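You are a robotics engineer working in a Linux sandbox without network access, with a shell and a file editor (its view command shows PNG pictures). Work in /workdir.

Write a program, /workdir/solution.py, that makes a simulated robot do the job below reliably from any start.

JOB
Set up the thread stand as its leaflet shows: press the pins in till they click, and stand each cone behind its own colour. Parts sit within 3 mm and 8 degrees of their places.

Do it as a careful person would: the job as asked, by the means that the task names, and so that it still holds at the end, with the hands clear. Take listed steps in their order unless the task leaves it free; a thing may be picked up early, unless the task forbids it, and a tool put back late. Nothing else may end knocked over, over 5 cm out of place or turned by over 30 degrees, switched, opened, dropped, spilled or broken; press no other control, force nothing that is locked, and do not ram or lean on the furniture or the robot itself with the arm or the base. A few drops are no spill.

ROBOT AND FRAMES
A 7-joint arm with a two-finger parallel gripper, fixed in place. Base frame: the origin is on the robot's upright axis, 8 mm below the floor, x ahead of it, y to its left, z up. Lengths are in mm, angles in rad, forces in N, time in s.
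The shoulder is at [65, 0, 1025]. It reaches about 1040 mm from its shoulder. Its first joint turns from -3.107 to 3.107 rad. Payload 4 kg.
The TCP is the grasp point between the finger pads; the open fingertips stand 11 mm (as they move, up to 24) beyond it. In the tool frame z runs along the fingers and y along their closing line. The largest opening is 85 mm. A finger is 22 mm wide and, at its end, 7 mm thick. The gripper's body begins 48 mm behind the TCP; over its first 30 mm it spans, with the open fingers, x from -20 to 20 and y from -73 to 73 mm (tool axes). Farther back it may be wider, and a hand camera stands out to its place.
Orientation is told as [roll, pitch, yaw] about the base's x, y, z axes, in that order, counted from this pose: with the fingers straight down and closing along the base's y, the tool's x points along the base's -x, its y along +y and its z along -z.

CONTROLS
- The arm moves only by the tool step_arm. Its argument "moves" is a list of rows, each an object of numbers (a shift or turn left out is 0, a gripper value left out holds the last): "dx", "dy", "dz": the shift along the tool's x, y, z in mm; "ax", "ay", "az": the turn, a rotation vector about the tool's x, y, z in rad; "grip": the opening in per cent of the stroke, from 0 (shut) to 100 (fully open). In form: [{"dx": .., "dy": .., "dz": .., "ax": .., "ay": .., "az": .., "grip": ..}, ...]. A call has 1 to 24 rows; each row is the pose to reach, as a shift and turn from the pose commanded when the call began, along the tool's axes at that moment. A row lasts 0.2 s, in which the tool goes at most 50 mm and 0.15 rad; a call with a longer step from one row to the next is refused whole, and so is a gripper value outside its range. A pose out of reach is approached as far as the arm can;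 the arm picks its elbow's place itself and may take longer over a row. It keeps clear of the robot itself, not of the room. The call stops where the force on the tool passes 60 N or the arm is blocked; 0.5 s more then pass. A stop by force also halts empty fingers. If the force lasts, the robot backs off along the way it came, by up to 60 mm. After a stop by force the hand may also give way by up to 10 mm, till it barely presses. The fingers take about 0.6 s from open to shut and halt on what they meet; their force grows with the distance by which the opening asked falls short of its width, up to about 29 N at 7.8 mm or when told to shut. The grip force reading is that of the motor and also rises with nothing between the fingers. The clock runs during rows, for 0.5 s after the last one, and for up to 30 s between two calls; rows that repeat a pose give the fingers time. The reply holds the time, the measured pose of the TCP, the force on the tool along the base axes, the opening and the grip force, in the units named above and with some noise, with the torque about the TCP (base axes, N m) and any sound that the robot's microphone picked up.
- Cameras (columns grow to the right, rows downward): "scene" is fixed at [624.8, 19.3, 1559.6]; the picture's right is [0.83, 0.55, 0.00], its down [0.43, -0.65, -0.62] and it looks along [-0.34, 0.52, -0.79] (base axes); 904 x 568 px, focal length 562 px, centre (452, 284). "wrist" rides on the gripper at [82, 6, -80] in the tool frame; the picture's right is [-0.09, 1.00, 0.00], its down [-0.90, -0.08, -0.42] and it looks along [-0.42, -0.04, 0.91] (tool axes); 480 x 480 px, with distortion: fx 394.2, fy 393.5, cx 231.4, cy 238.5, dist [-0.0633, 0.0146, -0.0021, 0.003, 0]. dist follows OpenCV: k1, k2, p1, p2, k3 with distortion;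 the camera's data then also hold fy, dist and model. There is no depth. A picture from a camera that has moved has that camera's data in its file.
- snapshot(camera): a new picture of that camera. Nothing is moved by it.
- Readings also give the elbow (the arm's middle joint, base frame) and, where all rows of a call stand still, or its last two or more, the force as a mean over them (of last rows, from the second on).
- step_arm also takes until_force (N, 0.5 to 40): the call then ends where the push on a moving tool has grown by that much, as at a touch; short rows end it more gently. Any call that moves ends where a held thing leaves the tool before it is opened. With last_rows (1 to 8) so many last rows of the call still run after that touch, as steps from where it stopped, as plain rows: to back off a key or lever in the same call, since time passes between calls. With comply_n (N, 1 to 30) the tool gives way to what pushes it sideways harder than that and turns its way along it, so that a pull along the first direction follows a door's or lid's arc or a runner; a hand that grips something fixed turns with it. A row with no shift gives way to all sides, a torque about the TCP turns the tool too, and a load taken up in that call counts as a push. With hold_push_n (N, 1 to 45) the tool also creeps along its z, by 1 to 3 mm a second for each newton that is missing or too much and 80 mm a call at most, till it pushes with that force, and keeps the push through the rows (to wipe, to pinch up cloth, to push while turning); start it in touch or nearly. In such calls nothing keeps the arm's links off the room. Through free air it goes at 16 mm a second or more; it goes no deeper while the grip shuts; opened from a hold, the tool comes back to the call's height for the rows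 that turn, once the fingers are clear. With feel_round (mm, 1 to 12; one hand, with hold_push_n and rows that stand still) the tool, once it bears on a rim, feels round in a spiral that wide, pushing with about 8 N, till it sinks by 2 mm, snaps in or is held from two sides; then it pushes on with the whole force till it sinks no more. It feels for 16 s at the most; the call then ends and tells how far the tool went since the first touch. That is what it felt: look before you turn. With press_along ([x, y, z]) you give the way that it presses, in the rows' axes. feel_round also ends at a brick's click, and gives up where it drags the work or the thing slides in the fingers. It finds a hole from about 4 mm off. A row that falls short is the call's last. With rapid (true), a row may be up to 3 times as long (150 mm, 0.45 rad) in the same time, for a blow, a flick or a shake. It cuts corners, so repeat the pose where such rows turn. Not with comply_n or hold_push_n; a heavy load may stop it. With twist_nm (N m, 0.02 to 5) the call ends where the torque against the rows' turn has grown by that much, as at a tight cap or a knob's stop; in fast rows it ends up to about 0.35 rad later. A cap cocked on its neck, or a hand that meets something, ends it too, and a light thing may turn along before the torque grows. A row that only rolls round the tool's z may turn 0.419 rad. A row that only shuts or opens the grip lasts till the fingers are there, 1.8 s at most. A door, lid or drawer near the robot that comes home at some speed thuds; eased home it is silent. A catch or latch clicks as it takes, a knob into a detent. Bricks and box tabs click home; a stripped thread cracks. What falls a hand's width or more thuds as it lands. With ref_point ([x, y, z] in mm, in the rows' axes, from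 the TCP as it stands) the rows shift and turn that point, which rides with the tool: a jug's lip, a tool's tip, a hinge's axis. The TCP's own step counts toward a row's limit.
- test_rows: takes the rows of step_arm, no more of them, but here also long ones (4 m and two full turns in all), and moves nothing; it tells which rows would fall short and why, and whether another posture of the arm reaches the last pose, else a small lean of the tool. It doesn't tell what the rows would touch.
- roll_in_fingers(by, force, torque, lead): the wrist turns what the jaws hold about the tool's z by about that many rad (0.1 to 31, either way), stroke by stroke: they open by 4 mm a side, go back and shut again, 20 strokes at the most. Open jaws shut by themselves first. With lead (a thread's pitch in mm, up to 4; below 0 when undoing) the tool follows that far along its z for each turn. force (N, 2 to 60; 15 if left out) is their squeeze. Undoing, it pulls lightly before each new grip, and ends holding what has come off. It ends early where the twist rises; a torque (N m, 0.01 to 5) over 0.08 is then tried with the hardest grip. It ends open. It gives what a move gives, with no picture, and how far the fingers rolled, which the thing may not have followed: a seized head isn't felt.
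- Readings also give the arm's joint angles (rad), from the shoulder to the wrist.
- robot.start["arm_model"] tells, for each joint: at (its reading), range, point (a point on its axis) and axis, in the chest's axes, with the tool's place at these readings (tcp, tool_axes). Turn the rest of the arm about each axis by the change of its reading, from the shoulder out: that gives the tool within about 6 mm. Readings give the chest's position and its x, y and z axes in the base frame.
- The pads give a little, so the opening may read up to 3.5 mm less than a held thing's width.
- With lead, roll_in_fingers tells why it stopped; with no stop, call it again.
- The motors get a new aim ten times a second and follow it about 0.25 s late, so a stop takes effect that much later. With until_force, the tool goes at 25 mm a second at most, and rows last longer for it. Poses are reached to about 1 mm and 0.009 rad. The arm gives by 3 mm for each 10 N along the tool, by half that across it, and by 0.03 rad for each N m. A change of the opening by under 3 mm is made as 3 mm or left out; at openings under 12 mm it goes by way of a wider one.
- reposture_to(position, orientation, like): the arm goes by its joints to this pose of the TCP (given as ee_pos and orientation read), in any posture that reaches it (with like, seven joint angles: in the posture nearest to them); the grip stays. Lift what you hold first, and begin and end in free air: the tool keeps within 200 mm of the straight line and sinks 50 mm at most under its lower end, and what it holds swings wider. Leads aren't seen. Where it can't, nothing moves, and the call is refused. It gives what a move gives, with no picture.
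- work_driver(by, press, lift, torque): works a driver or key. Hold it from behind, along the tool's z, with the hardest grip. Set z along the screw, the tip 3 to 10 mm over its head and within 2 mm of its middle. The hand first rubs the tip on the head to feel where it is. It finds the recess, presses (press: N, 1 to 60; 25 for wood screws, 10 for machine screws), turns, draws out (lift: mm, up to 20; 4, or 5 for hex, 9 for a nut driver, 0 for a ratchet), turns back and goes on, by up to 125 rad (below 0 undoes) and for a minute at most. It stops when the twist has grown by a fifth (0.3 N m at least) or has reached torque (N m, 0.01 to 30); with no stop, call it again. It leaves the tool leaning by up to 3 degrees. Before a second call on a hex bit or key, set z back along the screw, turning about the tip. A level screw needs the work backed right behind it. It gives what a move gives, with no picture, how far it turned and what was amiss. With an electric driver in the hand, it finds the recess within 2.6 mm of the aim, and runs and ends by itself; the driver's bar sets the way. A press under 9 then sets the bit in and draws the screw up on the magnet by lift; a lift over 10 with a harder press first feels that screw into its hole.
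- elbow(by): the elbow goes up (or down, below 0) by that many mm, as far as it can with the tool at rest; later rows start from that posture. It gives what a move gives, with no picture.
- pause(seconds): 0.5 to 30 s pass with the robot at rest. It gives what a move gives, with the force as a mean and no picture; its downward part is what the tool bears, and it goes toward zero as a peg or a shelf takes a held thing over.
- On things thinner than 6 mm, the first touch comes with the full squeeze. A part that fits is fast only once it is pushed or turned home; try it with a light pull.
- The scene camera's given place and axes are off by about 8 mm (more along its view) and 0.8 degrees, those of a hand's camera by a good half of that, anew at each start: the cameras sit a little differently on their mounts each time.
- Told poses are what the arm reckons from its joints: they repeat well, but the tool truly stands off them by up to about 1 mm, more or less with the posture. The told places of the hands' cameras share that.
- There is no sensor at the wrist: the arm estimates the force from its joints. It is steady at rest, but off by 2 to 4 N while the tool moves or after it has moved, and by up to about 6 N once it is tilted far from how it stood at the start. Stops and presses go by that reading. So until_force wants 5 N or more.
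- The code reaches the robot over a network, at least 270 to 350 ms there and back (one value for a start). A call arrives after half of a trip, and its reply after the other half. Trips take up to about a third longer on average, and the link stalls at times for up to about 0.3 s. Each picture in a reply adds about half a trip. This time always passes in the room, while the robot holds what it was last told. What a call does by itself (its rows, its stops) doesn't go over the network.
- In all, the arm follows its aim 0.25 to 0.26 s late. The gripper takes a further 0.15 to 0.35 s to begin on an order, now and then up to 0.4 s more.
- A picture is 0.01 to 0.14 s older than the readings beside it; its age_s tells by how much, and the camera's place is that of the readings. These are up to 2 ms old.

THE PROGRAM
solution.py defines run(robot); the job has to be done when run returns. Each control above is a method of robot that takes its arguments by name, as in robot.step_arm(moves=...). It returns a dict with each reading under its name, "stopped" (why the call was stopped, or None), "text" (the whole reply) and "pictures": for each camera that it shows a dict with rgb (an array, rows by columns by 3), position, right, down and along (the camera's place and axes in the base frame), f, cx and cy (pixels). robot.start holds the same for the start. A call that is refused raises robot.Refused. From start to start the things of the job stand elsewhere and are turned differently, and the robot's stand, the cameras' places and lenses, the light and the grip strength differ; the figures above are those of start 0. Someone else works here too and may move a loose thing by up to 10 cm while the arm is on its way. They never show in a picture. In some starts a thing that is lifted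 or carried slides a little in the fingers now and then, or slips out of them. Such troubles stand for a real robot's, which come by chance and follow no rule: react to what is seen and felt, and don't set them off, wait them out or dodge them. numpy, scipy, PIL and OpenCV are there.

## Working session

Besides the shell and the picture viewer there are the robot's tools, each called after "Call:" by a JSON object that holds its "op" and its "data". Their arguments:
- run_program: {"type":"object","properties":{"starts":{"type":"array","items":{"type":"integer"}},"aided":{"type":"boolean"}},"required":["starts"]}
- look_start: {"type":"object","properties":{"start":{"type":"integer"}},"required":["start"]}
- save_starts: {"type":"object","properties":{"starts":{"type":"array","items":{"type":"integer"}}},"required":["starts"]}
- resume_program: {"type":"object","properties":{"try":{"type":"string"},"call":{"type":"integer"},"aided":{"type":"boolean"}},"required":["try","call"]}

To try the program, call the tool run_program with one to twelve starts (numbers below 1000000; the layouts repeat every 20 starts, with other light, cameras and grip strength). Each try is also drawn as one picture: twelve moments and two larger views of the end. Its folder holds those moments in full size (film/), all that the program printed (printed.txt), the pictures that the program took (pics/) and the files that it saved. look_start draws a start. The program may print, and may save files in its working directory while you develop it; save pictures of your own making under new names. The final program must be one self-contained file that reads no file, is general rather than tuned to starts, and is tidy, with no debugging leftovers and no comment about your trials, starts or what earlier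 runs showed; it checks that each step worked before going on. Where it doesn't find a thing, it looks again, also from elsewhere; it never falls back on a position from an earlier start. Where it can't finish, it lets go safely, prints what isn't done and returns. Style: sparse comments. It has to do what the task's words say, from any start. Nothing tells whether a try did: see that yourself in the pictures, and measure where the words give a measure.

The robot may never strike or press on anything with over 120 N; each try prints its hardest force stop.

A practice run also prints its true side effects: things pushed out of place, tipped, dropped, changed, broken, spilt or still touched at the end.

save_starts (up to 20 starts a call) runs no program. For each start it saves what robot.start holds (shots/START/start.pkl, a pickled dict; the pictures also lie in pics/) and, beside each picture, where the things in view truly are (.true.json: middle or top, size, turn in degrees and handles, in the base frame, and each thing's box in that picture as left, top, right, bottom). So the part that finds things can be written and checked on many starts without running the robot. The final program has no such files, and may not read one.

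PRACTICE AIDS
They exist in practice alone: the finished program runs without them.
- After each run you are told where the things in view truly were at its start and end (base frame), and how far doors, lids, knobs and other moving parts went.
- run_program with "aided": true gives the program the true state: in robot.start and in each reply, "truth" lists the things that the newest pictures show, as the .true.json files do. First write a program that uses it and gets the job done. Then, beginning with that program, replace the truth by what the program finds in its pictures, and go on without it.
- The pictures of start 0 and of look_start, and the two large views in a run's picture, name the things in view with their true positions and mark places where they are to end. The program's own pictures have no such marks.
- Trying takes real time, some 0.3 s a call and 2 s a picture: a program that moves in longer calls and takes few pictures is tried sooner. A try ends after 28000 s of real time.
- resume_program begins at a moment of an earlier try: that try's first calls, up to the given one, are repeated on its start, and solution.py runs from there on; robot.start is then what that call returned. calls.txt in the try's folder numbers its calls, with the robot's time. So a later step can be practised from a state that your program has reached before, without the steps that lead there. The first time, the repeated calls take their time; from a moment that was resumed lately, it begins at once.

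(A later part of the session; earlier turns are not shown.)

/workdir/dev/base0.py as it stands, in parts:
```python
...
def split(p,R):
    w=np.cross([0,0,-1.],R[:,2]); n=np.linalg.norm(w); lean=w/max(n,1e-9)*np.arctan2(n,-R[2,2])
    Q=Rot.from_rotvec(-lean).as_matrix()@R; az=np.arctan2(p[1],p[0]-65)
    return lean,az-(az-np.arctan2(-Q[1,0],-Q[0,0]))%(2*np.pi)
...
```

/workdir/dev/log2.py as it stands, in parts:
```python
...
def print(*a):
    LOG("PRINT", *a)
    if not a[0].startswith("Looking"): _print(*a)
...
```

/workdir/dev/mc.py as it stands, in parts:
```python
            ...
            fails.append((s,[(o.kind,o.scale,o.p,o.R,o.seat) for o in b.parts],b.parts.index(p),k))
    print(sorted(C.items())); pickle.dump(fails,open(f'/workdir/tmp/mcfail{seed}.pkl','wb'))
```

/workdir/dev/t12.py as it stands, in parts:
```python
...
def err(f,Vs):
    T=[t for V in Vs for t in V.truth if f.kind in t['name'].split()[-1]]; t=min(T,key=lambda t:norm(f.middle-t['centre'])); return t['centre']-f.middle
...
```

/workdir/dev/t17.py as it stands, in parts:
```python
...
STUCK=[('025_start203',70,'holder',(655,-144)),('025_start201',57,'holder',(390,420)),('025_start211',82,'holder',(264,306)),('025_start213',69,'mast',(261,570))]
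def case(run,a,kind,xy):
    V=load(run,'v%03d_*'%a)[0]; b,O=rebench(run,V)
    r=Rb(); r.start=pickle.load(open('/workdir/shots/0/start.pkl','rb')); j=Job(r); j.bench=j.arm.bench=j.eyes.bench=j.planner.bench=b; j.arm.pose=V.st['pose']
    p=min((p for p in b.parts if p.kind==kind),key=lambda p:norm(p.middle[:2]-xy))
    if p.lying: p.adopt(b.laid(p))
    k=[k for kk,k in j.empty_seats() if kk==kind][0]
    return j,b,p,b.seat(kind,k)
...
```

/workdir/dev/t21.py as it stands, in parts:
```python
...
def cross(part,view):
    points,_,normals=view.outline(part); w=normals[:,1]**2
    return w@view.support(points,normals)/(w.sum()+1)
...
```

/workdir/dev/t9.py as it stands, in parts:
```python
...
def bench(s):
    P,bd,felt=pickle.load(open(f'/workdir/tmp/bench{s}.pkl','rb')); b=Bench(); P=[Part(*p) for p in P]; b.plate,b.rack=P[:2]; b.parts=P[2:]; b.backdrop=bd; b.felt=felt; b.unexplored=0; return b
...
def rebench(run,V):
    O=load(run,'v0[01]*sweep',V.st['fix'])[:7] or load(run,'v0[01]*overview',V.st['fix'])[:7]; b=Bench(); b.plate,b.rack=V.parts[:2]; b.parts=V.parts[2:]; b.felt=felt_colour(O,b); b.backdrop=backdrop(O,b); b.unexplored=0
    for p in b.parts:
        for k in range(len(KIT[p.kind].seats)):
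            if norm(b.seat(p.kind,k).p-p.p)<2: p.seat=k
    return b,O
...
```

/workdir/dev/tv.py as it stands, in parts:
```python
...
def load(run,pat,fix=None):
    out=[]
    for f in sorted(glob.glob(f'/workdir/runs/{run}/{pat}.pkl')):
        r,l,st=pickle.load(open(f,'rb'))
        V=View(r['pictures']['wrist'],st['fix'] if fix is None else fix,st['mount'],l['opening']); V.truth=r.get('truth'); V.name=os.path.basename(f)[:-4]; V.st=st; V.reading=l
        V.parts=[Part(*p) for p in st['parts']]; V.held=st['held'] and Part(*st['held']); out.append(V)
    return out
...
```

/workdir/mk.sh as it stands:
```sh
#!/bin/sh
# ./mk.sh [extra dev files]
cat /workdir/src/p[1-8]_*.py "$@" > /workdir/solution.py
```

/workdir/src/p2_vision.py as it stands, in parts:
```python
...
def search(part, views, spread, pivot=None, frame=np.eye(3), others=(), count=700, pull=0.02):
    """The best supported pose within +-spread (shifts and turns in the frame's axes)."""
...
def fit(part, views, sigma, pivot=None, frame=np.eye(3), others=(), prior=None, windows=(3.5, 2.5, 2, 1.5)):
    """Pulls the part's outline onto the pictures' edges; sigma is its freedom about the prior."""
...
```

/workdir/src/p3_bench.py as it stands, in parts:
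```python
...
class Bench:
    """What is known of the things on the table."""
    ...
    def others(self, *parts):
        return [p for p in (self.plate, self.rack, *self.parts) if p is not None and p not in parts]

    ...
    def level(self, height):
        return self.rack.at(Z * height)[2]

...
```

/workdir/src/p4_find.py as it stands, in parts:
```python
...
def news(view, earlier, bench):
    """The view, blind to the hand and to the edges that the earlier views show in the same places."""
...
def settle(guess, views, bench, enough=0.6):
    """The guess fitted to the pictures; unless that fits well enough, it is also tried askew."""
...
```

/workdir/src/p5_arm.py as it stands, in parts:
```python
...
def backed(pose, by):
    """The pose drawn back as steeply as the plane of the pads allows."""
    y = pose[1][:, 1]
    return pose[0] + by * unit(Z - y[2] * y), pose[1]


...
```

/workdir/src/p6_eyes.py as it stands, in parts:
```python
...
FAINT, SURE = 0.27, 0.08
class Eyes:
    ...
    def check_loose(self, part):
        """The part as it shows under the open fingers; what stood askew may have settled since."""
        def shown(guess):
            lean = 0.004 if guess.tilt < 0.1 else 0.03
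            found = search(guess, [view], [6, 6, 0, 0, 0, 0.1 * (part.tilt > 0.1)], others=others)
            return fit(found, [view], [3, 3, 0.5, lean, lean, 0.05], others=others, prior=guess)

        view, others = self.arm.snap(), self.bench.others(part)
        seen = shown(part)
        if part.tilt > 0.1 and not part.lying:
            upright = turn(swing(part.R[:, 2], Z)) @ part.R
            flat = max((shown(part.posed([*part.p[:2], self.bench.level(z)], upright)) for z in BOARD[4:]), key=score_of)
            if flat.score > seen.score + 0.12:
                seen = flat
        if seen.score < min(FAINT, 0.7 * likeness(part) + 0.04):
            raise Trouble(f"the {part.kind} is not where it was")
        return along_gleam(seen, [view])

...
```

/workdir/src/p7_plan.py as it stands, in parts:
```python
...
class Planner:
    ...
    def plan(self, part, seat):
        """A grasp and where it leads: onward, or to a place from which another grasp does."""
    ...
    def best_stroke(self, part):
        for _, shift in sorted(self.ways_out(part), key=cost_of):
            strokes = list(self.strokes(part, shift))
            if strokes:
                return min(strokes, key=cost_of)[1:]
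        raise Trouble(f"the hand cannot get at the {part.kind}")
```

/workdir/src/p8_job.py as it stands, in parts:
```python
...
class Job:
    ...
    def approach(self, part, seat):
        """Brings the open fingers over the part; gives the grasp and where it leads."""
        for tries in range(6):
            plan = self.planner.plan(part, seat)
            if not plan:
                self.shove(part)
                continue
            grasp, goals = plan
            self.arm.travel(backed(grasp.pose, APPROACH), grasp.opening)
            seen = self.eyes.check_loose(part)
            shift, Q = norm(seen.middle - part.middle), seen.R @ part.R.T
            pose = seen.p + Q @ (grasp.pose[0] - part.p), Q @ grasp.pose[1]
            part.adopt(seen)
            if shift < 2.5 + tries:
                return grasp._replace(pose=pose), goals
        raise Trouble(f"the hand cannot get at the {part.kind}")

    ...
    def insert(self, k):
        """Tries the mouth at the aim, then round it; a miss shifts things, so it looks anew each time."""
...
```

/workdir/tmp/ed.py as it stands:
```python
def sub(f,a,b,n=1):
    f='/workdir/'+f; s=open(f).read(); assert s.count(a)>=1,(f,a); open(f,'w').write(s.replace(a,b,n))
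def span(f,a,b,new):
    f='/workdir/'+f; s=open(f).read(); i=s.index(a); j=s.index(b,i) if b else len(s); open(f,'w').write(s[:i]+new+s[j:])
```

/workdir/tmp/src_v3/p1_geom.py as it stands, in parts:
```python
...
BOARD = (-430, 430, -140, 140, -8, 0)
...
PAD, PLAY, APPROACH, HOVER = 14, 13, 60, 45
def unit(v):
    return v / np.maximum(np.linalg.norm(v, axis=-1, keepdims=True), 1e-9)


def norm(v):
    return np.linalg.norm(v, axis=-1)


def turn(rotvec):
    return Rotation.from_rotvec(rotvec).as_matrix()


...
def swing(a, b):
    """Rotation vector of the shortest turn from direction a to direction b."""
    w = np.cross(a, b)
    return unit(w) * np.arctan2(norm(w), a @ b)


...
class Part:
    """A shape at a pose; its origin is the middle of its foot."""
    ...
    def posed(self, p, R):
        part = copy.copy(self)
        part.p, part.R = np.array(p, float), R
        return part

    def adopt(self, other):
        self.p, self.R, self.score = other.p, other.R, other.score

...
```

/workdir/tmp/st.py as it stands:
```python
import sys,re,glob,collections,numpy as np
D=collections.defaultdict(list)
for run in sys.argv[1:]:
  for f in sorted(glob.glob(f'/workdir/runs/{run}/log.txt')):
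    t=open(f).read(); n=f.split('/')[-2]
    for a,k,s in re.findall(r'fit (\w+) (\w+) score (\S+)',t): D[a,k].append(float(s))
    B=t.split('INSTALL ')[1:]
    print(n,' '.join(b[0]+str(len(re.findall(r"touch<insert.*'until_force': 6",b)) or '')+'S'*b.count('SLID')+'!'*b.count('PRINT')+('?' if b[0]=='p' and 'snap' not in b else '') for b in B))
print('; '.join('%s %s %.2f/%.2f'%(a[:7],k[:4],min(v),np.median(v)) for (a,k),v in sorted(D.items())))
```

```bash
cd /workdir && cat > dev/t22.py <<'EOF'
from t12 import *
def target(V):
    p,R=V.tool; q=backed((p,R),-60)[0]+PAD*R[:,2]
    return min(V.parts[2:],key=lambda o:norm(o.skin-q).min())
class A: pass
if sys.argv[1]=='a':
  for f in sorted(glob.glob('/workdir/runs/0[23][0-9]_*/v*check_loose.pkl')):
    run=f.split('/')[-2]; V=load(run,os.path.basename(f)[:-4])[0]; part=target(V)
    if part.tilt>0.1 and not part.lying:
        b=Bench(); b.plate,b.rack=V.parts[:2]; b.parts=V.parts[2:]; others=b.others(part)
        def shown(guess):
            lean = 0.004 if guess.tilt < 0.1 else 0.03
            found = search(guess, [V], [6, 6, 0, 0, 0, 0.1], others=others)
            return fit(found, [V], [3, 3, 0.5, lean, lean, 0.05], others=others, prior=guess)
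        up=turn(swing(part.R[:,2],Z))@part.R
        T=[t for t in V.truth or [] if part.kind in t['name'].split()[-1]]; t=T and min(T,key=lambda t:norm(part.middle-t['centre']))
        print(run,V.name[:4],part.kind,'tilt %.0f'%np.degrees(part.tilt),'true',t and t['tilt'],'%.2f'%shown(part).score,['%.2f'%shown(part.posed([*part.p[:2],b.level(z)],up)).score for z in BOARD[4:]])
else:
  import re
  for lg in sorted(glob.glob('/workdir/runs/0[23][0-9]_*/log.txt')):
    run=lg.split('/')[-2]; names=[]
    for l in open(lg):
        if re.match(r'v\d+_',l): names.append(l.strip())
        m=re.match(r'\s+INSPECT holder \[(.*?)\] s(\S+) tilt (\d+) axis \[(.*?)\] => holder \[(.*?)\] s(\S+) tilt (\d+) axis \[(.*?)\]',l)
        if m and 60<int(m[3])<120 and float(m[6])>.2:
            Vs=[load(run,n)[0] for n in names[-3:] if 'inspect' in n]; b,O=rebench(run,Vs[0])
            mid=np.array(m[1].split(),float); ax=unit(np.array(m[4].split(),float)); side=unit(np.cross(Z,ax))
            b.parts=[p for p in b.parts if norm(p.middle-mid)>8]
            g=Part('holder',b.rack.scale,mid-15*b.rack.scale*ax,np.array([np.cross(side,ax),side,ax]).T)
            if int(names[-1][1:4])>23: Vs=[news(V,O,b) for V in Vs]
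            t=time.time(); r=settle(g,Vs,b,enough=1)
            print(run,names[-1][:4],'old',m[6],m[8],'new %.2f'%r.score,r.R[:,2],err(r,Vs) if Vs[0].truth else '','%.0fs'%(time.time()-t),flush=True)
EOF
cd dev; (OMP_NUM_THREADS=1 timeout 560 python t22.py a > /tmp/oa & OMP_NUM_THREADS=1 timeout 560 python t22.py b > /tmp/ob; wait) 2>&1 | tail; cat /tmp/oa /tmp/ob
```

```text
022_start1001 v064 holder tilt 19 true 20 0.57 ['0.39', '0.29']
022_start137 v049 bar tilt 18 true 0 0.39 ['0.55', '0.58']
022_start14 v024 holder tilt 18 true 23 0.55 ['0.21', '0.21']
022_start144 v024 holder tilt 19 true 22 0.60 ['0.21', '0.23']
022_start144 v030 holder tilt 15 true 16 0.51 ['0.35', '0.36']
025_start200 v032 holder tilt 20 true 21 0.58 ['0.36', '0.36']
025_start201 v046 holder tilt 20 true 20 0.42 ['0.26', '0.18']
025_start211 v046 holder tilt 24 true 25 0.49 ['0.36', '0.25']
027_start211 v035 holder tilt 24 true 25 0.43 ['0.35', '0.26']
027_start218 v021 holder tilt 15 true 16 0.53 ['0.30', '0.28']
028_start220 v027 bar tilt 6 true 0 0.51 ['0.53', '0.61']
028_start225 v038 bar tilt 10 true 11 0.67 ['0.44', '0.48']
029_start220 v038 bar tilt 7 true 0 0.52 ['0.44', '0.57']
029_start229 v096 bar tilt 6 true 6 0.63 ['0.55', '0.48']
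030_start300 v021 holder tilt 17 true [] 0.43 ['0.29', '0.31']
030_start301 v024 holder tilt 19 true [] 0.42 ['0.34', '0.29']
030_start304 v024 holder tilt 19 true [] 0.56 ['0.21', '0.20']
030_start304 v030 holder tilt 15 true [] 0.51 ['0.33', '0.30']
031_start311 v030 holder tilt 17 true [] 0.50 ['0.23', '0.31']
031_start315 v030 holder tilt 18 true [] 0.43 ['0.29', '0.23']
031_start315 v048 bar tilt 24 true [] 0.34 ['0.64', '0.43']
031_start315 v049 bar tilt 23 true [] 0.36 ['0.63', '0.41']
031_start318 v021 holder tilt 16 true [] 0.51 ['0.28', '0.26']
025_start201 v056 old 0.73 -0.78  0.61 -0.12 new 0.73 [-0.78  0.61 -0.12] [-0.25  0.86  1.12] 1s
025_start211 v056 old 0.46 -0.53 -0.84 -0.11 new 0.46 [-0.53 -0.84 -0.12] [ 0.18  0.36 -0.18] 1s
025_start211 v081 old 0.39 -0.67 -0.74 -0.04 new 0.40 [-0.66 -0.74 -0.11] [1.17 0.61 0.29] 1s
027_start211 v034 old 0.58  0.64  0.76 -0.12 new 0.58 [ 0.64  0.76 -0.13] [ 0.39  0.1  -0.28] 1s
027_start216 v065 old 0.58 -0.79 -0.61 -0.11 new 0.57 [-0.79 -0.61 -0.12] [ 0.66 -0.03 -1.47] 1s
027_start216 v070 old 0.52 -0.72  0.69 -0.12 new 0.51 [-0.72  0.69 -0.11] [-0.07 -0.45 -1.53] 1s
027_start218 v053 old 0.73 -0.54 -0.83 -0.12 new 0.73 [-0.54 -0.83 -0.12] [-0.51  0.06 -0.44] 1s
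031_start314 v022 old 0.38  0.9  -0.44 -0.02 new 0.64 [-0.53 -0.84 -0.11]  1s
031_start314 v050 old 0.54 -0.72 -0.68 -0.12 new 0.53 [-0.72 -0.68 -0.12]  1s
031_start314 v055 old 0.57 -0.77  0.63 -0.11 new 0.56 [-0.77  0.63 -0.11]  1s
```

```bash
cd /workdir && cat > /tmp/e3.py <<'EOF'
import sys; sys.path.insert(0,'/workdir/tmp')
from ed import sub, span
E='src/p6_eyes.py'; J='src/p8_job.py'
span(E,'''            flat = max((shown''','''        if seen.score < min(FAINT''','''            flats = [shown(part.posed([*part.p[:2], self.bench.level(z)], upright)) for z in BOARD[4:]]
            seen = max([flat for flat in flats if flat.score > seen.score + 0.05], key=score_of, default=seen)
''')
sub(J,'''            shift, Q = norm(seen.middle - part.middle), seen.R @ part.R.T
''','''            shift, Q = norm(seen.middle - part.middle) + 20 * abs(seen.tilt - part.tilt), seen.R @ part.R.T
''')
EOF
python /tmp/e3.py; cat > /tmp/a.py <<'EOF'
import sys; sys.path.insert(0,'/workdir/dev')
from t17 import *
for a in (57,60,71,78):
    j,b,p,seat=case('031_start315',a,'bar',(513,186)); 
    if a==57: p.adopt(p.posed(p.p+np.array([513.28,186.27,752.96])-p.middle,p.R))
    r=j.planner.plan(p,seat); print(a,p.middle,np.degrees(p.tilt).round(),r and (round(r[0].cost,2),r[0].width,r[0].opening,r[0].pose[0],r[0].pose[1][:,2]))
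    if a==57: print(j.planner.best_stroke(p))
for c in STUCK:
    j,b,p,seat=case(*c); r=j.planner.plan(p,seat)
    try: s=j.planner.best_stroke(p); s=s[0][0]-p.middle,s[1][0]-s[0][0]
    except Trouble as e: s=e
    print(c,bool(r),s)
EOF
python /tmp/a.py; cd dev; (OMP_NUM_THREADS=1 python mc.py 51 200 bar & OMP_NUM_THREADS=1 python mc.py 52 200 holder; wait)
```

```text
57 [513.28 186.27 752.96] 0.0 (np.float64(4.32), np.float64(16.69665318463079), np.float64(31.69665318463079), array([513.31, 186.23, 779.39]), array([-0.,  0., -1.]))
((array([446.35, 125.23, 774.85]), array([[ 0.48, -0.85, -0.21],
       [-0.78, -0.52,  0.35],
       [-0.41,  0.  , -0.91]])), (array([480.41, 146.22, 774.85]), array([[ 0.48, -0.85, -0.21],
       [-0.78, -0.52,  0.35],
       [-0.41,  0.  , -0.91]])))
60 [541.63 203.1  754.83] 1.0 (np.float64(2.78), np.float64(16.696653184630804), np.float64(31.696653184630804), array([541.39, 203.31, 774.39]), array([ 0.01, -0.01, -1.  ]))
71 [514.36 185.46 753.  ] 13.0 None
78 [513.19 186.08 753.54] 0.0 (np.float64(4.25), np.float64(16.696653184630723), np.float64(31.696653184630723), array([513.11, 186.14, 779.5 ]), array([ 0., -0., -1.]))
('025_start203', 70, 'holder', (655, -144)) True (array([18.25, 27.44, 14.16]), array([-13.54, -37.64,   0.  ]))
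('025_start201', 57, 'holder', (390, 420)) True (array([22.17, 28.22, 16.41]), array([-24.71, -31.45,   0.  ]))
('025_start211', 82, 'holder', (264, 306)) True (array([ 25.19, -18.38,  15.66]), array([-29.58,  26.93,   0.  ]))
('025_start213', 69, 'mast', (261, 570)) False (array([ 86.36, -64.9 ,  23.12]), array([-53.18,  52.89,   0.  ]))
[((np.str_('bar'), 'ok'), 835), ((np.str_('bar'), 'stroke'), 1)]
[((np.str_('holder'), 'ok'), 147)]
```

```bash
cd /workdir
./mk.sh dev/log.py dev/log2.py && python -c "import solution" && rm -f log.txt; awk 'length>120{print FILENAME": "FNR": "length}' src/*.py; cp -r src tmp/src_v4
```

```text
(no output)
```

Call:
{"op": "run_program", "data": {"starts": [334,335,4354,7355,20417,31201,45603,52204,68811,77718,81240,93312]}}

```text
start 334: the program ran to its end; ended at 850 s after 370 calls; force stops 0; side effects: none; picture: runs/032_start334/film.png
truly, at the start (base frame, mm): cone holder middle [457.0, 565.0, 759.0], turned 56.0 degrees; pink thread cone middle [54.0, 746.0, 804.0], turned -67.0 degrees; cone holder middle [299.0, 380.0, 766.0], turned -16.0 degrees; teal thread cone middle [100.0, 591.0, 804.0], turned 9.0 degrees; cone holder middle [577.0, 266.0, 766.0], turned 70.0 degrees; orange thread cone middle [161.0, 697.0, 804.0], turned 43.0 degrees; cone holder middle [426.0, 188.0, 757.0], turned -26.0 degrees; purple thread cone middle [5.0, 687.0, 804.0], turned 145.0 degrees; square mast middle [601.0, 328.0, 839.0], turned 152.0 degrees; guide bar middle [493.0, 232.0, 765.0], turned -75.0 degrees; cone pin middle [465.0, 469.0, 790.0], turned -44.0 degrees; cone pin middle [500.0, 441.0, 790.0], turned -27.0 degrees; cone pin middle [535.0, 413.0, 790.0], turned -162.0 degrees;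 cone pin middle [570.0, 385.0, 790.0], turned 146.0 degrees; thread stand base middle [274.0, 515.0, 774.0], turned -39.0 degrees; thread stand project board middle [274.0, 514.0, 763.0], turned -39.0 degrees
truly, at the end (base frame, mm): pink thread cone middle [193.0, 564.0, 821.0], turned -41.0 degrees; teal thread cone middle [243.0, 526.0, 821.0], turned 11.0 degrees; orange thread cone middle [290.0, 487.0, 821.0], turned 102.0 degrees; purple thread cone middle [339.0, 448.0, 821.0], turned 148.0 degrees; square mast middle [297.0, 544.0, 856.0], turned 141.0 degrees; guide bar middle [297.0, 543.0, 941.0], turned -39.0 degrees; cone pin middle [291.0, 486.0, 795.0], turned -162.0 degrees; cone pin middle [339.0, 448.0, 796.0], turned 145.0 degrees; thread stand base middle [274.0, 515.0, 774.0], turned -39.0 degrees; thread stand project board middle [274.0, 514.0, 763.0], turned -39.0 degrees; thread stand leaflet middle [506.0, 790.0, 878.0], turned -31.0 degrees
The thread stand is set up.

start 335: the program ran to its end; ended at 749 s after 324 calls; force stops 0; side effects: none; picture: runs/032_start335/film.png
truly, at the start (base frame, mm): cone holder middle [324.0, 617.0, 761.0], turned 60.0 degrees; pink thread cone middle [-10.0, 778.0, 805.0], turned 151.0 degrees; cone holder middle [411.0, 534.0, 761.0], turned -36.0 degrees; teal thread cone middle [48.0, 603.0, 805.0], turned -171.0 degrees; cone holder middle [597.0, 379.0, 764.0], turned -117.0 degrees; orange thread cone middle [106.0, 668.0, 805.0], turned -52.0 degrees; cone holder middle [479.0, 302.0, 768.0], turned 177.0 degrees; purple thread cone middle [-45.0, 672.0, 805.0], turned 69.0 degrees; square mast middle [543.0, 344.0, 840.0], turned 153.0 degrees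; guide bar middle [518.0, 181.0, 762.0], turned -122.0 degrees; cone pin middle [418.0, 447.0, 791.0], turned 78.0 degrees; cone pin middle [453.0, 419.0, 791.0], turned -87.0 degrees; cone pin middle [487.0, 391.0, 791.0], turned 96.0 degrees; cone pin middle [522.0, 363.0, 791.0], turned 44.0 degrees; thread stand base middle [229.0, 494.0, 776.0], turned -39.0 degrees; thread stand project board middle [229.0, 494.0, 764.0], turned -39.0 degrees
truly, at the end (base frame, mm): pink thread cone middle [151.0, 544.0, 822.0], turned -151.0 degrees; teal thread cone middle [198.0, 504.0, 822.0], turned -168.0 degrees; orange thread cone middle [245.0, 465.0, 822.0], turned -53.0 degrees; purple thread cone middle [294.0, 426.0, 822.0], turned 71.0 degrees; square mast middle [253.0, 523.0, 857.0], turned 141.0 degrees; guide bar middle [253.0, 523.0, 941.0], turned -39.0 degrees; cone pin middle [246.0, 466.0, 797.0], turned 96.0 degrees; thread stand base middle [229.0, 494.0, 776.0], turned -39.0 degrees; thread stand project board middle [229.0, 494.0, 764.0], turned -39.0 degrees; thread stand leaflet middle [438.0, 735.0, 879.0], turned -47.0 degrees
The thread stand is set up.

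start 4354: the program ran to its end; ended at 765 s after 348 calls; force stops 0; side effects: none; picture: runs/032_start4354/film.png
truly, at the start (base frame, mm): cone holder middle [457.0, 565.0, 759.0], turned 56.0 degrees; pink thread cone middle [54.0, 746.0, 804.0], turned -67.0 degrees; cone holder middle [299.0, 380.0, 766.0], turned -16.0 degrees; teal thread cone middle [100.0, 591.0, 804.0], turned 9.0 degrees; cone holder middle [577.0, 266.0, 766.0], turned 70.0 degrees; orange thread cone middle [161.0, 697.0, 804.0], turned 43.0 degrees; cone holder middle [428.0, 192.0, 757.0], turned -28.0 degrees; purple thread cone middle [5.0, 687.0, 804.0], turned 145.0 degrees; square mast middle [601.0, 328.0, 839.0], turned 152.0 degrees; guide bar middle [493.0, 232.0, 765.0], turned -75.0 degrees; cone pin middle [465.0, 469.0, 790.0], turned -44.0 degrees; cone pin middle [500.0, 441.0, 790.0], turned -27.0 degrees; cone pin middle [535.0, 413.0, 790.0], turned -162.0 degrees; cone pin middle [570.0, 385.0, 790.0], turned 146.0 degrees; thread stand base middle [274.0, 515.0, 774.0], turned -39.0 degrees; thread stand project board middle [274.0, 514.0, 763.0], turned -39.0 degrees
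truly, at the end (base frame, mm): pink thread cone middle [193.0, 563.0, 821.0], turned -23.0 degrees; cone holder middle [339.0, 448.0, 783.0], turned -31.0 degrees; teal thread cone middle [242.0, 525.0, 821.0], turned 7.0 degrees; orange thread cone middle [291.0, 486.0, 821.0], turned 107.0 degrees; purple thread cone middle [339.0, 447.0, 821.0], turned 148.0 degrees; square mast middle [297.0, 544.0, 856.0], turned 141.0 degrees; guide bar middle [297.0, 544.0, 941.0], turned -39.0 degrees; cone pin middle [339.0, 448.0, 796.0], turned 143.0 degrees; thread stand base middle [274.0, 515.0, 774.0], turned -39.0 degrees; thread stand project board middle [273.0, 514.0, 763.0], turned -39.0 degrees; thread stand leaflet middle [506.0, 790.0, 878.0], turned -31.0 degrees
The thread stand is set up.

start 7355: the program ran to its end; ended at 560 s after 256 calls; force stops 0; side effects: none; picture: runs/032_start7355/film.png
truly, at the start (base frame, mm): cone holder middle [324.0, 617.0, 761.0], turned 60.0 degrees; pink thread cone middle [-10.0, 778.0, 805.0], turned 151.0 degrees; cone holder middle [411.0, 534.0, 761.0], turned -36.0 degrees; teal thread cone middle [48.0, 603.0, 805.0], turned -171.0 degrees; cone holder middle [597.0, 379.0, 764.0], turned -116.0 degrees; orange thread cone middle [106.0, 668.0, 805.0], turned -52.0 degrees; cone holder middle [479.0, 302.0, 768.0], turned 177.0 degrees; purple thread cone middle [-45.0, 672.0, 805.0], turned 69.0 degrees; square mast middle [543.0, 344.0, 840.0], turned 153.0 degrees; guide bar middle [519.0, 181.0, 762.0], turned -122.0 degrees; cone pin middle [418.0, 447.0, 791.0], turned 78.0 degrees; cone pin middle [453.0, 419.0, 791.0], turned -87.0 degrees; cone pin middle [487.0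, 391.0, 791.0], turned 96.0 degrees; cone pin middle [522.0, 363.0, 791.0], turned 44.0 degrees; thread stand base middle [229.0, 494.0, 776.0], turned -39.0 degrees; thread stand project board middle [229.0, 494.0, 764.0], turned -39.0 degrees
truly, at the end (base frame, mm): pink thread cone middle [152.0, 544.0, 822.0], turned -166.0 degrees; teal thread cone middle [199.0, 505.0, 822.0], turned -173.0 degrees; orange thread cone middle [246.0, 467.0, 822.0], turned -52.0 degrees; purple thread cone middle [294.0, 428.0, 822.0], turned 68.0 degrees; square mast middle [253.0, 523.0, 857.0], turned 141.0 degrees; guide bar middle [252.0, 523.0, 941.0], turned -39.0 degrees; cone pin middle [293.0, 427.0, 797.0], turned 42.0 degrees; thread stand base middle [229.0, 494.0, 776.0], turned -39.0 degrees; thread stand project board middle [229.0, 494.0, 764.0], turned -39.0 degrees; thread stand leaflet middle [438.0, 735.0, 879.0], turned -47.0 degrees
The thread stand is set up.

start 20417: the program ran to its end; ended at 918 s after 392 calls; force stops 0; side effects: none; picture: runs/032_start20417/film.png
truly, at the start (base frame, mm): cone holder middle [367.0, 634.0, 763.0], turned -111.0 degrees; pink thread cone middle [141.0, 751.0, 807.0], turned 110.0 degrees; cone holder middle [407.0, 329.0, 770.0], turned 178.0 degrees; teal thread cone middle [127.0, 612.0, 807.0], turned 106.0 degrees; cone holder middle [531.0, 298.0, 770.0], turned 85.0 degrees; orange thread cone middle [205.0, 666.0, 807.0], turned -73.0 degrees; cone holder middle [596.0, 176.0, 763.0], turned 88.0 degrees; purple thread cone middle [41.0, 676.0, 807.0], turned 103.0 degrees; square mast middle [596.0, 297.0, 842.0], turned 125.0 degrees; guide bar middle [402.0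, 233.0, 768.0], turned -42.0 degrees; cone pin middle [479.0, 410.0, 793.0], turned -63.0 degrees; cone pin middle [509.0, 377.0, 793.0], turned 77.0 degrees; cone pin middle [539.0, 345.0, 793.0], turned -10.0 degrees; cone pin middle [569.0, 312.0, 793.0], turned 117.0 degrees; thread stand base middle [298.0, 483.0, 777.0], turned -47.0 degrees; thread stand project board middle [298.0, 482.0, 766.0], turned -47.0 degrees
truly, at the end (base frame, mm): pink thread cone middle [226.0, 540.0, 824.0], turned 155.0 degrees; teal thread cone middle [270.0, 495.0, 824.0], turned 107.0 degrees; cone holder middle [310.0, 451.0, 787.0], turned 41.0 degrees; orange thread cone middle [310.0, 451.0, 824.0], turned -64.0 degrees; purple thread cone middle [353.0, 407.0, 824.0], turned 105.0 degrees; square mast middle [325.0, 506.0, 859.0], turned 43.0 degrees; guide bar middle [325.0, 506.0, 943.0], turned -47.0 degrees; cone pin middle [268.0, 495.0, 800.0], turned 106.0 degrees; cone pin middle [310.0, 451.0, 799.0], turned 5.0 degrees; cone pin middle [352.0, 406.0, 799.0], turned 118.0 degrees; thread stand base middle [298.0, 481.0, 777.0], turned -47.0 degrees; thread stand project board middle [298.0, 482.0, 766.0], turned -47.0 degrees; thread stand leaflet middle [568.0, 656.0, 881.0], turned -38.0 degrees
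The thread stand is set up.

start 31201: the program ran to its end; ended at 586 s after 263 calls; force stops 0; side effects: none; picture: runs/032_start31201/film.png
truly, at the start (base frame, mm): cone holder middle [418.0, 557.0, 760.0], turned 44.0 degrees; pink thread cone middle [153.0, 740.0, 806.0], turned 163.0 degrees; cone holder middle [440.0, 485.0, 767.0], turned 132.0 degrees; teal thread cone middle [151.0, 551.0, 806.0], turned 37.0 degrees; cone holder middle [636.0, 328.0, 764.0], turned -2.0 degrees; orange thread cone middle [231.0, 650.0, 806.0], turned -70.0 degrees; cone holder middle [493.0, 101.0, 767.0], turned -104.0 degrees; purple thread cone middle [68.0, 670.0, 806.0], turned -99.0 degrees; square mast middle [650.0, 226.0, 842.0], turned -43.0 degrees; guide bar middle [589.0, 222.0, 766.0], turned -40.0 degrees; cone pin middle [513.0, 367.0, 791.0], turned -26.0 degrees; cone pin middle [545.0, 334.0, 791.0], turned 137.0 degrees; cone pin middle [577.0, 301.0, 791.0], turned -142.0 degrees; cone pin middle [609.0, 268.0, 791.0], turned 10.0 degrees; thread stand base middle [325.0, 438.0, 775.0], turned -46.0 degrees; thread stand project board middle [325.0, 438.0, 763.0], turned -46.0 degrees
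truly, at the end (base frame, mm): pink thread cone middle [251.0, 498.0, 823.0], turned -168.0 degrees; teal thread cone middle [295.0, 454.0, 823.0], turned 36.0 degrees; orange thread cone middle [339.0, 408.0, 823.0], turned -25.0 degrees; purple thread cone middle [382.0, 362.0, 823.0], turned -98.0 degrees; square mast middle [353.0, 464.0, 859.0], turned -46.0 degrees; guide bar middle [353.0, 465.0, 946.0], turned -46.0 degrees; cone pin middle [383.0, 362.0, 797.0], turned -7.0 degrees; thread stand base middle [325.0, 438.0, 775.0], turned -46.0 degrees; thread stand project board middle [325.0, 438.0, 763.0], turned -46.0 degrees; thread stand leaflet middle [616.0, 598.0, 878.0], turned -54.0 degrees
The thread stand is set up.

start 45603: the program ran to its end; ended at 680 s after 285 calls; force stops 0; side effects: none; picture: runs/032_start45603/film.png
truly, at the start (base frame, mm): cone holder middle [414.0, 136.0, 770.0], turned 158.0 degrees; pink thread cone middle [569.0, 599.0, 810.0], turned -37.0 degrees; cone holder middle [652.0, 105.0, 770.0], turned -27.0 degrees; teal thread cone middle [444.0, 491.0, 810.0], turned 105.0 degrees; cone holder middle [655.0, -144.0, 770.0], turned -111.0 degrees; orange thread cone middle [584.0, 475.0, 810.0], turned 14.0 degrees; cone holder middle [577.0, -73.0, 770.0], turned -108.0 degrees; purple thread cone middle [470.0, 578.0, 810.0], turned 2.0 degrees; square mast middle [626.0, -123.0, 847.0], turned 92.0 degrees; guide bar middle [408.0, 10.0, 769.0], turned -154.0 degrees; cone pin middle [618.0, 78.0, 795.0], turned -57.0 degrees; cone pin middle [620.0, 31.0, 795.0], turned -121.0 degrees; cone pin middle [622.0, -16.0, 795.0], turned 70.0 degrees; cone pin middle [624.0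, -63.0, 795.0], turned 129.0 degrees; thread stand project board middle [522.0, 261.0, 766.0], turned -88.0 degrees; thread stand base middle [522.0, 261.0, 778.0], turned -88.0 degrees
truly, at the end (base frame, mm): pink thread cone middle [507.0, 359.0, 827.0], turned 7.0 degrees; teal thread cone middle [509.0, 293.0, 827.0], turned 105.0 degrees; orange thread cone middle [511.0, 228.0, 827.0], turned -33.0 degrees; purple thread cone middle [514.0, 164.0, 827.0], turned 17.0 degrees; square mast middle [561.0, 263.0, 865.0], turned 92.0 degrees; guide bar middle [561.0, 264.0, 954.0], turned 92.0 degrees; cone pin middle [511.0, 228.0, 801.0], turned 71.0 degrees; cone pin middle [514.0, 164.0, 802.0], turned 129.0 degrees; thread stand base middle [522.0, 261.0, 778.0], turned -88.0 degrees; thread stand project board middle [522.0, 261.0, 766.0], turned -88.0 degrees; thread stand leaflet middle [824.0, 192.0, 880.0], turned -93.0 degrees
The thread stand is set up.

start 52204: the program ran to its end; ended at 850 s after 369 calls; force stops 0; side effects: none; picture: runs/032_start52204/film.png
truly, at the start (base frame, mm): cone holder middle [232.0, 424.0, 752.0], turned 153.0 degrees; pink thread cone middle [139.0, 826.0, 797.0], turned 174.0 degrees; cone holder middle [481.0, 428.0, 759.0], turned 76.0 degrees; teal thread cone middle [159.0, 665.0, 797.0], turned -142.0 degrees; cone holder middle [611.0, 268.0, 755.0], turned 8.0 degrees; orange thread cone middle [230.0, 739.0, 797.0], turned 177.0 degrees; cone holder middle [472.0, 203.0, 756.0], turned 154.0 degrees; purple thread cone middle [78.0, 767.0, 797.0], turned -33.0 degrees; square mast middle [621.0, 335.0, 832.0], turned 135.0 degrees; guide bar middle [471.0,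 292.0, 758.0], turned -29.0 degrees; cone pin middle [498.0, 495.0, 783.0], turned -21.0 degrees; cone pin middle [530.0, 463.0, 783.0], turned 115.0 degrees; cone pin middle [562.0, 432.0, 783.0], turned -35.0 degrees; cone pin middle [593.0, 400.0, 783.0], turned -29.0 degrees; thread stand base middle [313.0, 561.0, 767.0], turned -45.0 degrees; thread stand project board middle [313.0, 561.0, 756.0], turned -45.0 degrees
truly, at the end (base frame, mm): pink thread cone middle [239.0, 618.0, 814.0], turned 104.0 degrees; teal thread cone middle [283.0, 576.0, 814.0], turned -142.0 degrees; orange thread cone middle [326.0, 532.0, 814.0], turned -153.0 degrees; purple thread cone middle [370.0, 489.0, 814.0], turned -33.0 degrees; square mast middle [339.0, 588.0, 849.0], turned 135.0 degrees; guide bar middle [339.0, 588.0, 934.0], turned 135.0 degrees; cone pin middle [327.0, 532.0, 789.0], turned -37.0 degrees; cone pin middle [371.0, 488.0, 788.0], turned -29.0 degrees; thread stand base middle [313.0, 562.0, 767.0], turned -45.0 degrees; thread stand project board middle [313.0, 561.0, 756.0], turned -45.0 degrees; thread stand leaflet middle [566.0, 799.0, 871.0], turned -58.0 degrees
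The thread stand is set up.

start 68811: the program ran to its end; ended at 557 s after 251 calls; force stops 0; side effects: none; picture: runs/032_start68811/film.png
truly, at the start (base frame, mm): cone holder middle [438.0, 547.0, 751.0], turned 149.0 degrees; pink thread cone middle [118.0, 724.0, 791.0], turned 167.0 degrees; cone holder middle [295.0, 286.0, 746.0], turned -75.0 degrees; teal thread cone middle [144.0, 604.0, 791.0], turned -146.0 degrees; cone holder middle [495.0, 239.0, 754.0], turned 4.0 degrees; orange thread cone middle [201.0, 655.0, 791.0], turned 149.0 degrees; cone holder middle [703.0, 286.0, 746.0], turned -136.0 degrees; purple thread cone middle [55.0, 672.0, 791.0], turned -30.0 degrees; square mast middle [620.0, 272.0, 827.0], turned 124.0 degrees; guide bar middle [549.0, 155.0, 752.0], turned -91.0 degrees; cone pin middle [496.0, 418.0, 777.0], turned 136.0 degrees; cone pin middle [530.0, 387.0, 777.0], turned -37.0 degrees; cone pin middle [563.0, 357.0, 777.0], turned 47.0 degrees; cone pin middle [596.0, 326.0, 777.0], turned -34.0 degrees; thread stand base middle [307.0, 476.0, 761.0], turned -42.0 degrees; thread stand project board middle [307.0, 476.0, 750.0], turned -42.0 degrees
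truly, at the end (base frame, mm): pink thread cone middle [231.0, 530.0, 808.0], turned -166.0 degrees; teal thread cone middle [278.0, 488.0, 808.0], turned -145.0 degrees; orange thread cone middle [324.0, 446.0, 808.0], turned 90.0 degrees; purple thread cone middle [369.0, 405.0, 808.0], turned 28.0 degrees; square mast middle [332.0, 503.0, 844.0], turned 138.0 degrees; guide bar middle [332.0, 503.0, 929.0], turned -42.0 degrees; cone pin middle [368.0, 404.0, 783.0], turned -34.0 degrees; thread stand base middle [307.0, 476.0, 761.0], turned -42.0 degrees; thread stand project board middle [307.0, 476.0, 750.0], turned -42.0 degrees; thread stand leaflet middle [533.0, 707.0, 865.0], turned -59.0 degrees
The thread stand is set up.

start 77718: the program ran to its end; ended at 581 s after 264 calls; force stops 0; side effects: none; picture: runs/032_start77718/film.png
truly, at the start (base frame, mm): cone holder middle [420.0, 513.0, 765.0], turned -111.0 degrees; pink thread cone middle [101.0, 814.0, 804.0], turned -87.0 degrees; cone holder middle [500.0, 467.0, 760.0], turned -106.0 degrees; teal thread cone middle [115.0, 628.0, 804.0], turned -168.0 degrees; cone holder middle [476.0, 250.0, 765.0], turned 164.0 degrees; orange thread cone middle [172.0, 725.0, 804.0], turned 38.0 degrees; cone holder middle [368.0, 190.0, 765.0], turned -10.0 degrees; purple thread cone middle [-3.0, 760.0, 804.0], turned 79.0 degrees; square mast middle [573.0, 268.0, 842.0], turned 129.0 degrees; guide bar middle [416.0, 179.0, 763.0], turned 120.0 degrees; cone pin middle [447.0, 426.0, 789.0], turned -67.0 degrees; cone pin middle [476.0, 389.0, 789.0], turned -8.0 degrees; cone pin middle [506.0, 352.0, 789.0], turned 147.0 degrees; cone pin middle [536.0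, 315.0, 789.0], turned 173.0 degrees; thread stand base middle [260.0, 518.0, 773.0], turned -51.0 degrees; thread stand project board middle [260.0, 517.0, 761.0], turned -51.0 degrees
truly, at the end (base frame, mm): pink thread cone middle [189.0, 587.0, 822.0], turned -179.0 degrees; teal thread cone middle [231.0, 535.0, 822.0], turned -165.0 degrees; orange thread cone middle [271.0, 484.0, 822.0], turned 84.0 degrees; purple thread cone middle [311.0, 434.0, 822.0], turned 78.0 degrees; square mast middle [291.0, 541.0, 860.0], turned 129.0 degrees; guide bar middle [291.0, 542.0, 949.0], turned 129.0 degrees; cone pin middle [271.0, 484.0, 795.0], turned 147.0 degrees; cone pin middle [311.0, 433.0, 795.0], turned 173.0 degrees; thread stand base middle [260.0, 517.0, 773.0], turned -51.0 degrees; thread stand project board middle [260.0, 517.0, 761.0], turned -51.0 degrees; thread stand leaflet middle [526.0, 714.0, 875.0], turned -54.0 degrees
The thread stand is set up.

start 81240: the program ran to its end; ended at 905 s after 382 calls; force stops 0; side effects: none; picture: runs/032_start81240/film.png
truly, at the start (base frame, mm): cone holder middle [179.0, 503.0, 770.0], turned -151.0 degrees; pink thread cone middle [90.0, 840.0, 807.0], turned 155.0 degrees; cone holder middle [305.0, 661.0, 770.0], turned 97.0 degrees; teal thread cone middle [101.0, 687.0, 807.0], turned 127.0 degrees; cone holder middle [574.0, 470.0, 766.0], turned 94.0 degrees; orange thread cone middle [179.0, 741.0, 807.0], turned 145.0 degrees; cone holder middle [531.0, 372.0, 770.0], turned 50.0 degrees; purple thread cone middle [29.0, 745.0, 807.0], turned -81.0 degrees; square mast middle [588.0, 346.0, 842.0], turned -28.0 degrees; guide bar middle [438.0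, 275.0, 768.0], turned -4.0 degrees; cone pin middle [466.0, 496.0, 793.0], turned 55.0 degrees; cone pin middle [498.0, 465.0, 793.0], turned 26.0 degrees; cone pin middle [529.0, 434.0, 793.0], turned -31.0 degrees; cone pin middle [561.0, 402.0, 793.0], turned 9.0 degrees; thread stand base middle [282.0, 561.0, 777.0], turned -45.0 degrees; thread stand project board middle [282.0, 561.0, 766.0], turned -45.0 degrees
truly, at the end (base frame, mm): pink thread cone middle [208.0, 618.0, 823.0], turned -162.0 degrees; teal thread cone middle [252.0, 576.0, 823.0], turned 124.0 degrees; orange thread cone middle [296.0, 532.0, 823.0], turned 176.0 degrees; purple thread cone middle [339.0, 489.0, 823.0], turned -28.0 degrees; square mast middle [308.0, 587.0, 859.0], turned -45.0 degrees; guide bar middle [308.0, 587.0, 943.0], turned -45.0 degrees; cone pin middle [296.0, 531.0, 799.0], turned -31.0 degrees; cone pin middle [339.0, 488.0, 799.0], turned 9.0 degrees; thread stand base middle [282.0, 561.0, 777.0], turned -45.0 degrees; thread stand project board middle [282.0, 561.0, 766.0], turned -45.0 degrees; thread stand leaflet middle [607.0, 711.0, 881.0], turned -39.0 degrees
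The thread stand is set up.

start 93312: the program ran to its end; ended at 578 s after 258 calls; force stops 0; side effects: none; picture: runs/032_start93312/film.png
truly, at the start (base frame, mm): cone holder middle [293.0, 337.0, 765.0], turned -34.0 degrees; pink thread cone middle [130.0, 731.0, 803.0], turned -119.0 degrees; cone holder middle [388.0, 535.0, 765.0], turned -160.0 degrees; teal thread cone middle [158.0, 584.0, 803.0], turned -179.0 degrees; cone holder middle [675.0, 219.0, 758.0], turned -35.0 degrees; orange thread cone middle [220.0, 632.0, 803.0], turned 22.0 degrees; cone holder middle [511.0, 216.0, 765.0], turned -162.0 degrees; purple thread cone middle [60.0, 645.0, 803.0], turned -162.0 degrees; square mast middle [635.0, 257.0, 839.0], turned 137.0 degrees; guide bar middle [426.0, 165.0, 764.0], turned -64.0 degrees; cone pin middle [496.0, 393.0, 789.0], turned 109.0 degrees; cone pin middle [529.0, 361.0, 789.0], turned -11.0 degrees; cone pin middle [561.0, 329.0, 789.0], turned -91.0 degrees; cone pin middle [594.0, 297.0, 789.0], turned -178.0 degrees; thread stand base middle [308.0, 457.0, 773.0], turned -44.0 degrees; thread stand project board middle [308.0, 457.0, 761.0], turned -44.0 degrees
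truly, at the end (base frame, mm): pink thread cone middle [234.0, 514.0, 820.0], turned -179.0 degrees; teal thread cone middle [279.0, 470.0, 820.0], turned -178.0 degrees; orange thread cone middle [324.0, 426.0, 820.0], turned -20.0 degrees; purple thread cone middle [368.0, 384.0, 820.0], turned -163.0 degrees; square mast middle [335.0, 484.0, 856.0], turned 136.0 degrees; guide bar middle [335.0, 484.0, 942.0], turned -44.0 degrees; cone pin middle [323.0, 427.0, 795.0], turned -90.0 degrees; cone pin middle [368.0, 383.0, 795.0], turned 167.0 degrees; thread stand base middle [309.0, 457.0, 773.0], turned -44.0 degrees; thread stand project board middle [308.0, 457.0, 761.0], turned -44.0 degrees; thread stand leaflet middle [434.0, 735.0, 876.0], turned -34.0 degrees
The thread stand is set up.
```

```bash
cd /workdir && ls && cat mk.sh && wc -l src/*.py && python tmp/st.py '032*'
```

```text
dev
mk.sh
pics
runs
shots
solution.py
src
start0
tmp
#!/bin/sh
# ./mk.sh [extra dev files]
cat /workdir/src/p[1-8]_*.py "$@" > /workdir/solution.py
  249 src/p1_geom.py
  196 src/p2_vision.py
  110 src/p3_bench.py
  340 src/p4_find.py
  252 src/p5_arm.py
  214 src/p6_eyes.py
  198 src/p7_plan.py
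  273 src/p8_job.py
 1832 total
032_start20417 p1 p1 p1 p1 h1S h1 h1 h1 c1 c1 c1S c1 m! mS! mS m! m1 b4!
032_start31201 p1 p1 p1 p1 h1 h1 h1 h1 c1 c1 c1 c1 m1 b1!
032_start334 p1 p1 p1 p!? p1 h1 h! h h1 h1 h1 c1 c1S c1 c1 m1 b1S!
032_start335 p1 p1 p1 p!? p1 h1 h1 h1 h1 c1 c1S c1 c1 m1 b6!
032_start4354 p1 p1 p3 p1 h1 h! h h1 h1 h1 c1 c1 c1 c1 m1S b1!
032_start45603 p1 p1 p1 p1 h1 h1 h1 h1 c1 c! c1 c1 c1 m1 b1!
032_start52204 p1 p1 p1 p1 h1 h1 h1 h1S c1 c1 c1 c! c3SS m3 b! b b1!
032_start68811 p1 p1 p1 p1 h1 h1 h1 h1 c1 c1 c1 c1 m1 b1!
032_start7355 p1 p1 p1 p1 h1 h1 h1 h1 c1 c1 c1 c1 m1 b1!
032_start77718 p1 p1 p1 p1 h1 h1 h1 h1 c1 c1 c1 c1 m1 b1S!
032_start81240 p1 p1 p1 p1 h3 h1 h1 h1 c1 c1 c! c1 c! c1S m1 b6SS!
032_start93312 p1 p1 p1 p1 h1 h1 h1 h1 c1 c1 c1 c1 m2 b1!
by_eyel bar 0.13/0.40; candida bar 0.12/0.15; candida cone 0.06/0.08; candida hold 0.02/0.04; candida mast 0.12/0.15; candida pin 0.13/0.15; check_h bar 0.13/0.30; check_h cone 0.05/0.19; check_h hold 0.09/0.35; check_h mast 0.09/0.35; check_h pin 0.14/0.30; check_p plat 0.50/0.72; check_s bar 0.35/0.55; check_s cone 0.45/0.62; check_s hold 0.35/0.53; check_s mast 0.39/0.58; detail_ eyel 0.02/0.17; detail_ hub 0.13/0.34; find_pl plat 0.26/0.52; line_up mast 0.39/0.50; line_up pin 0.26/0.50; shown bar 0.35/0.62; shown cone 0.08/0.51; shown hold 0.21/0.50; shown mast 0.30/0.55; shown pin 0.38/0.53
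```

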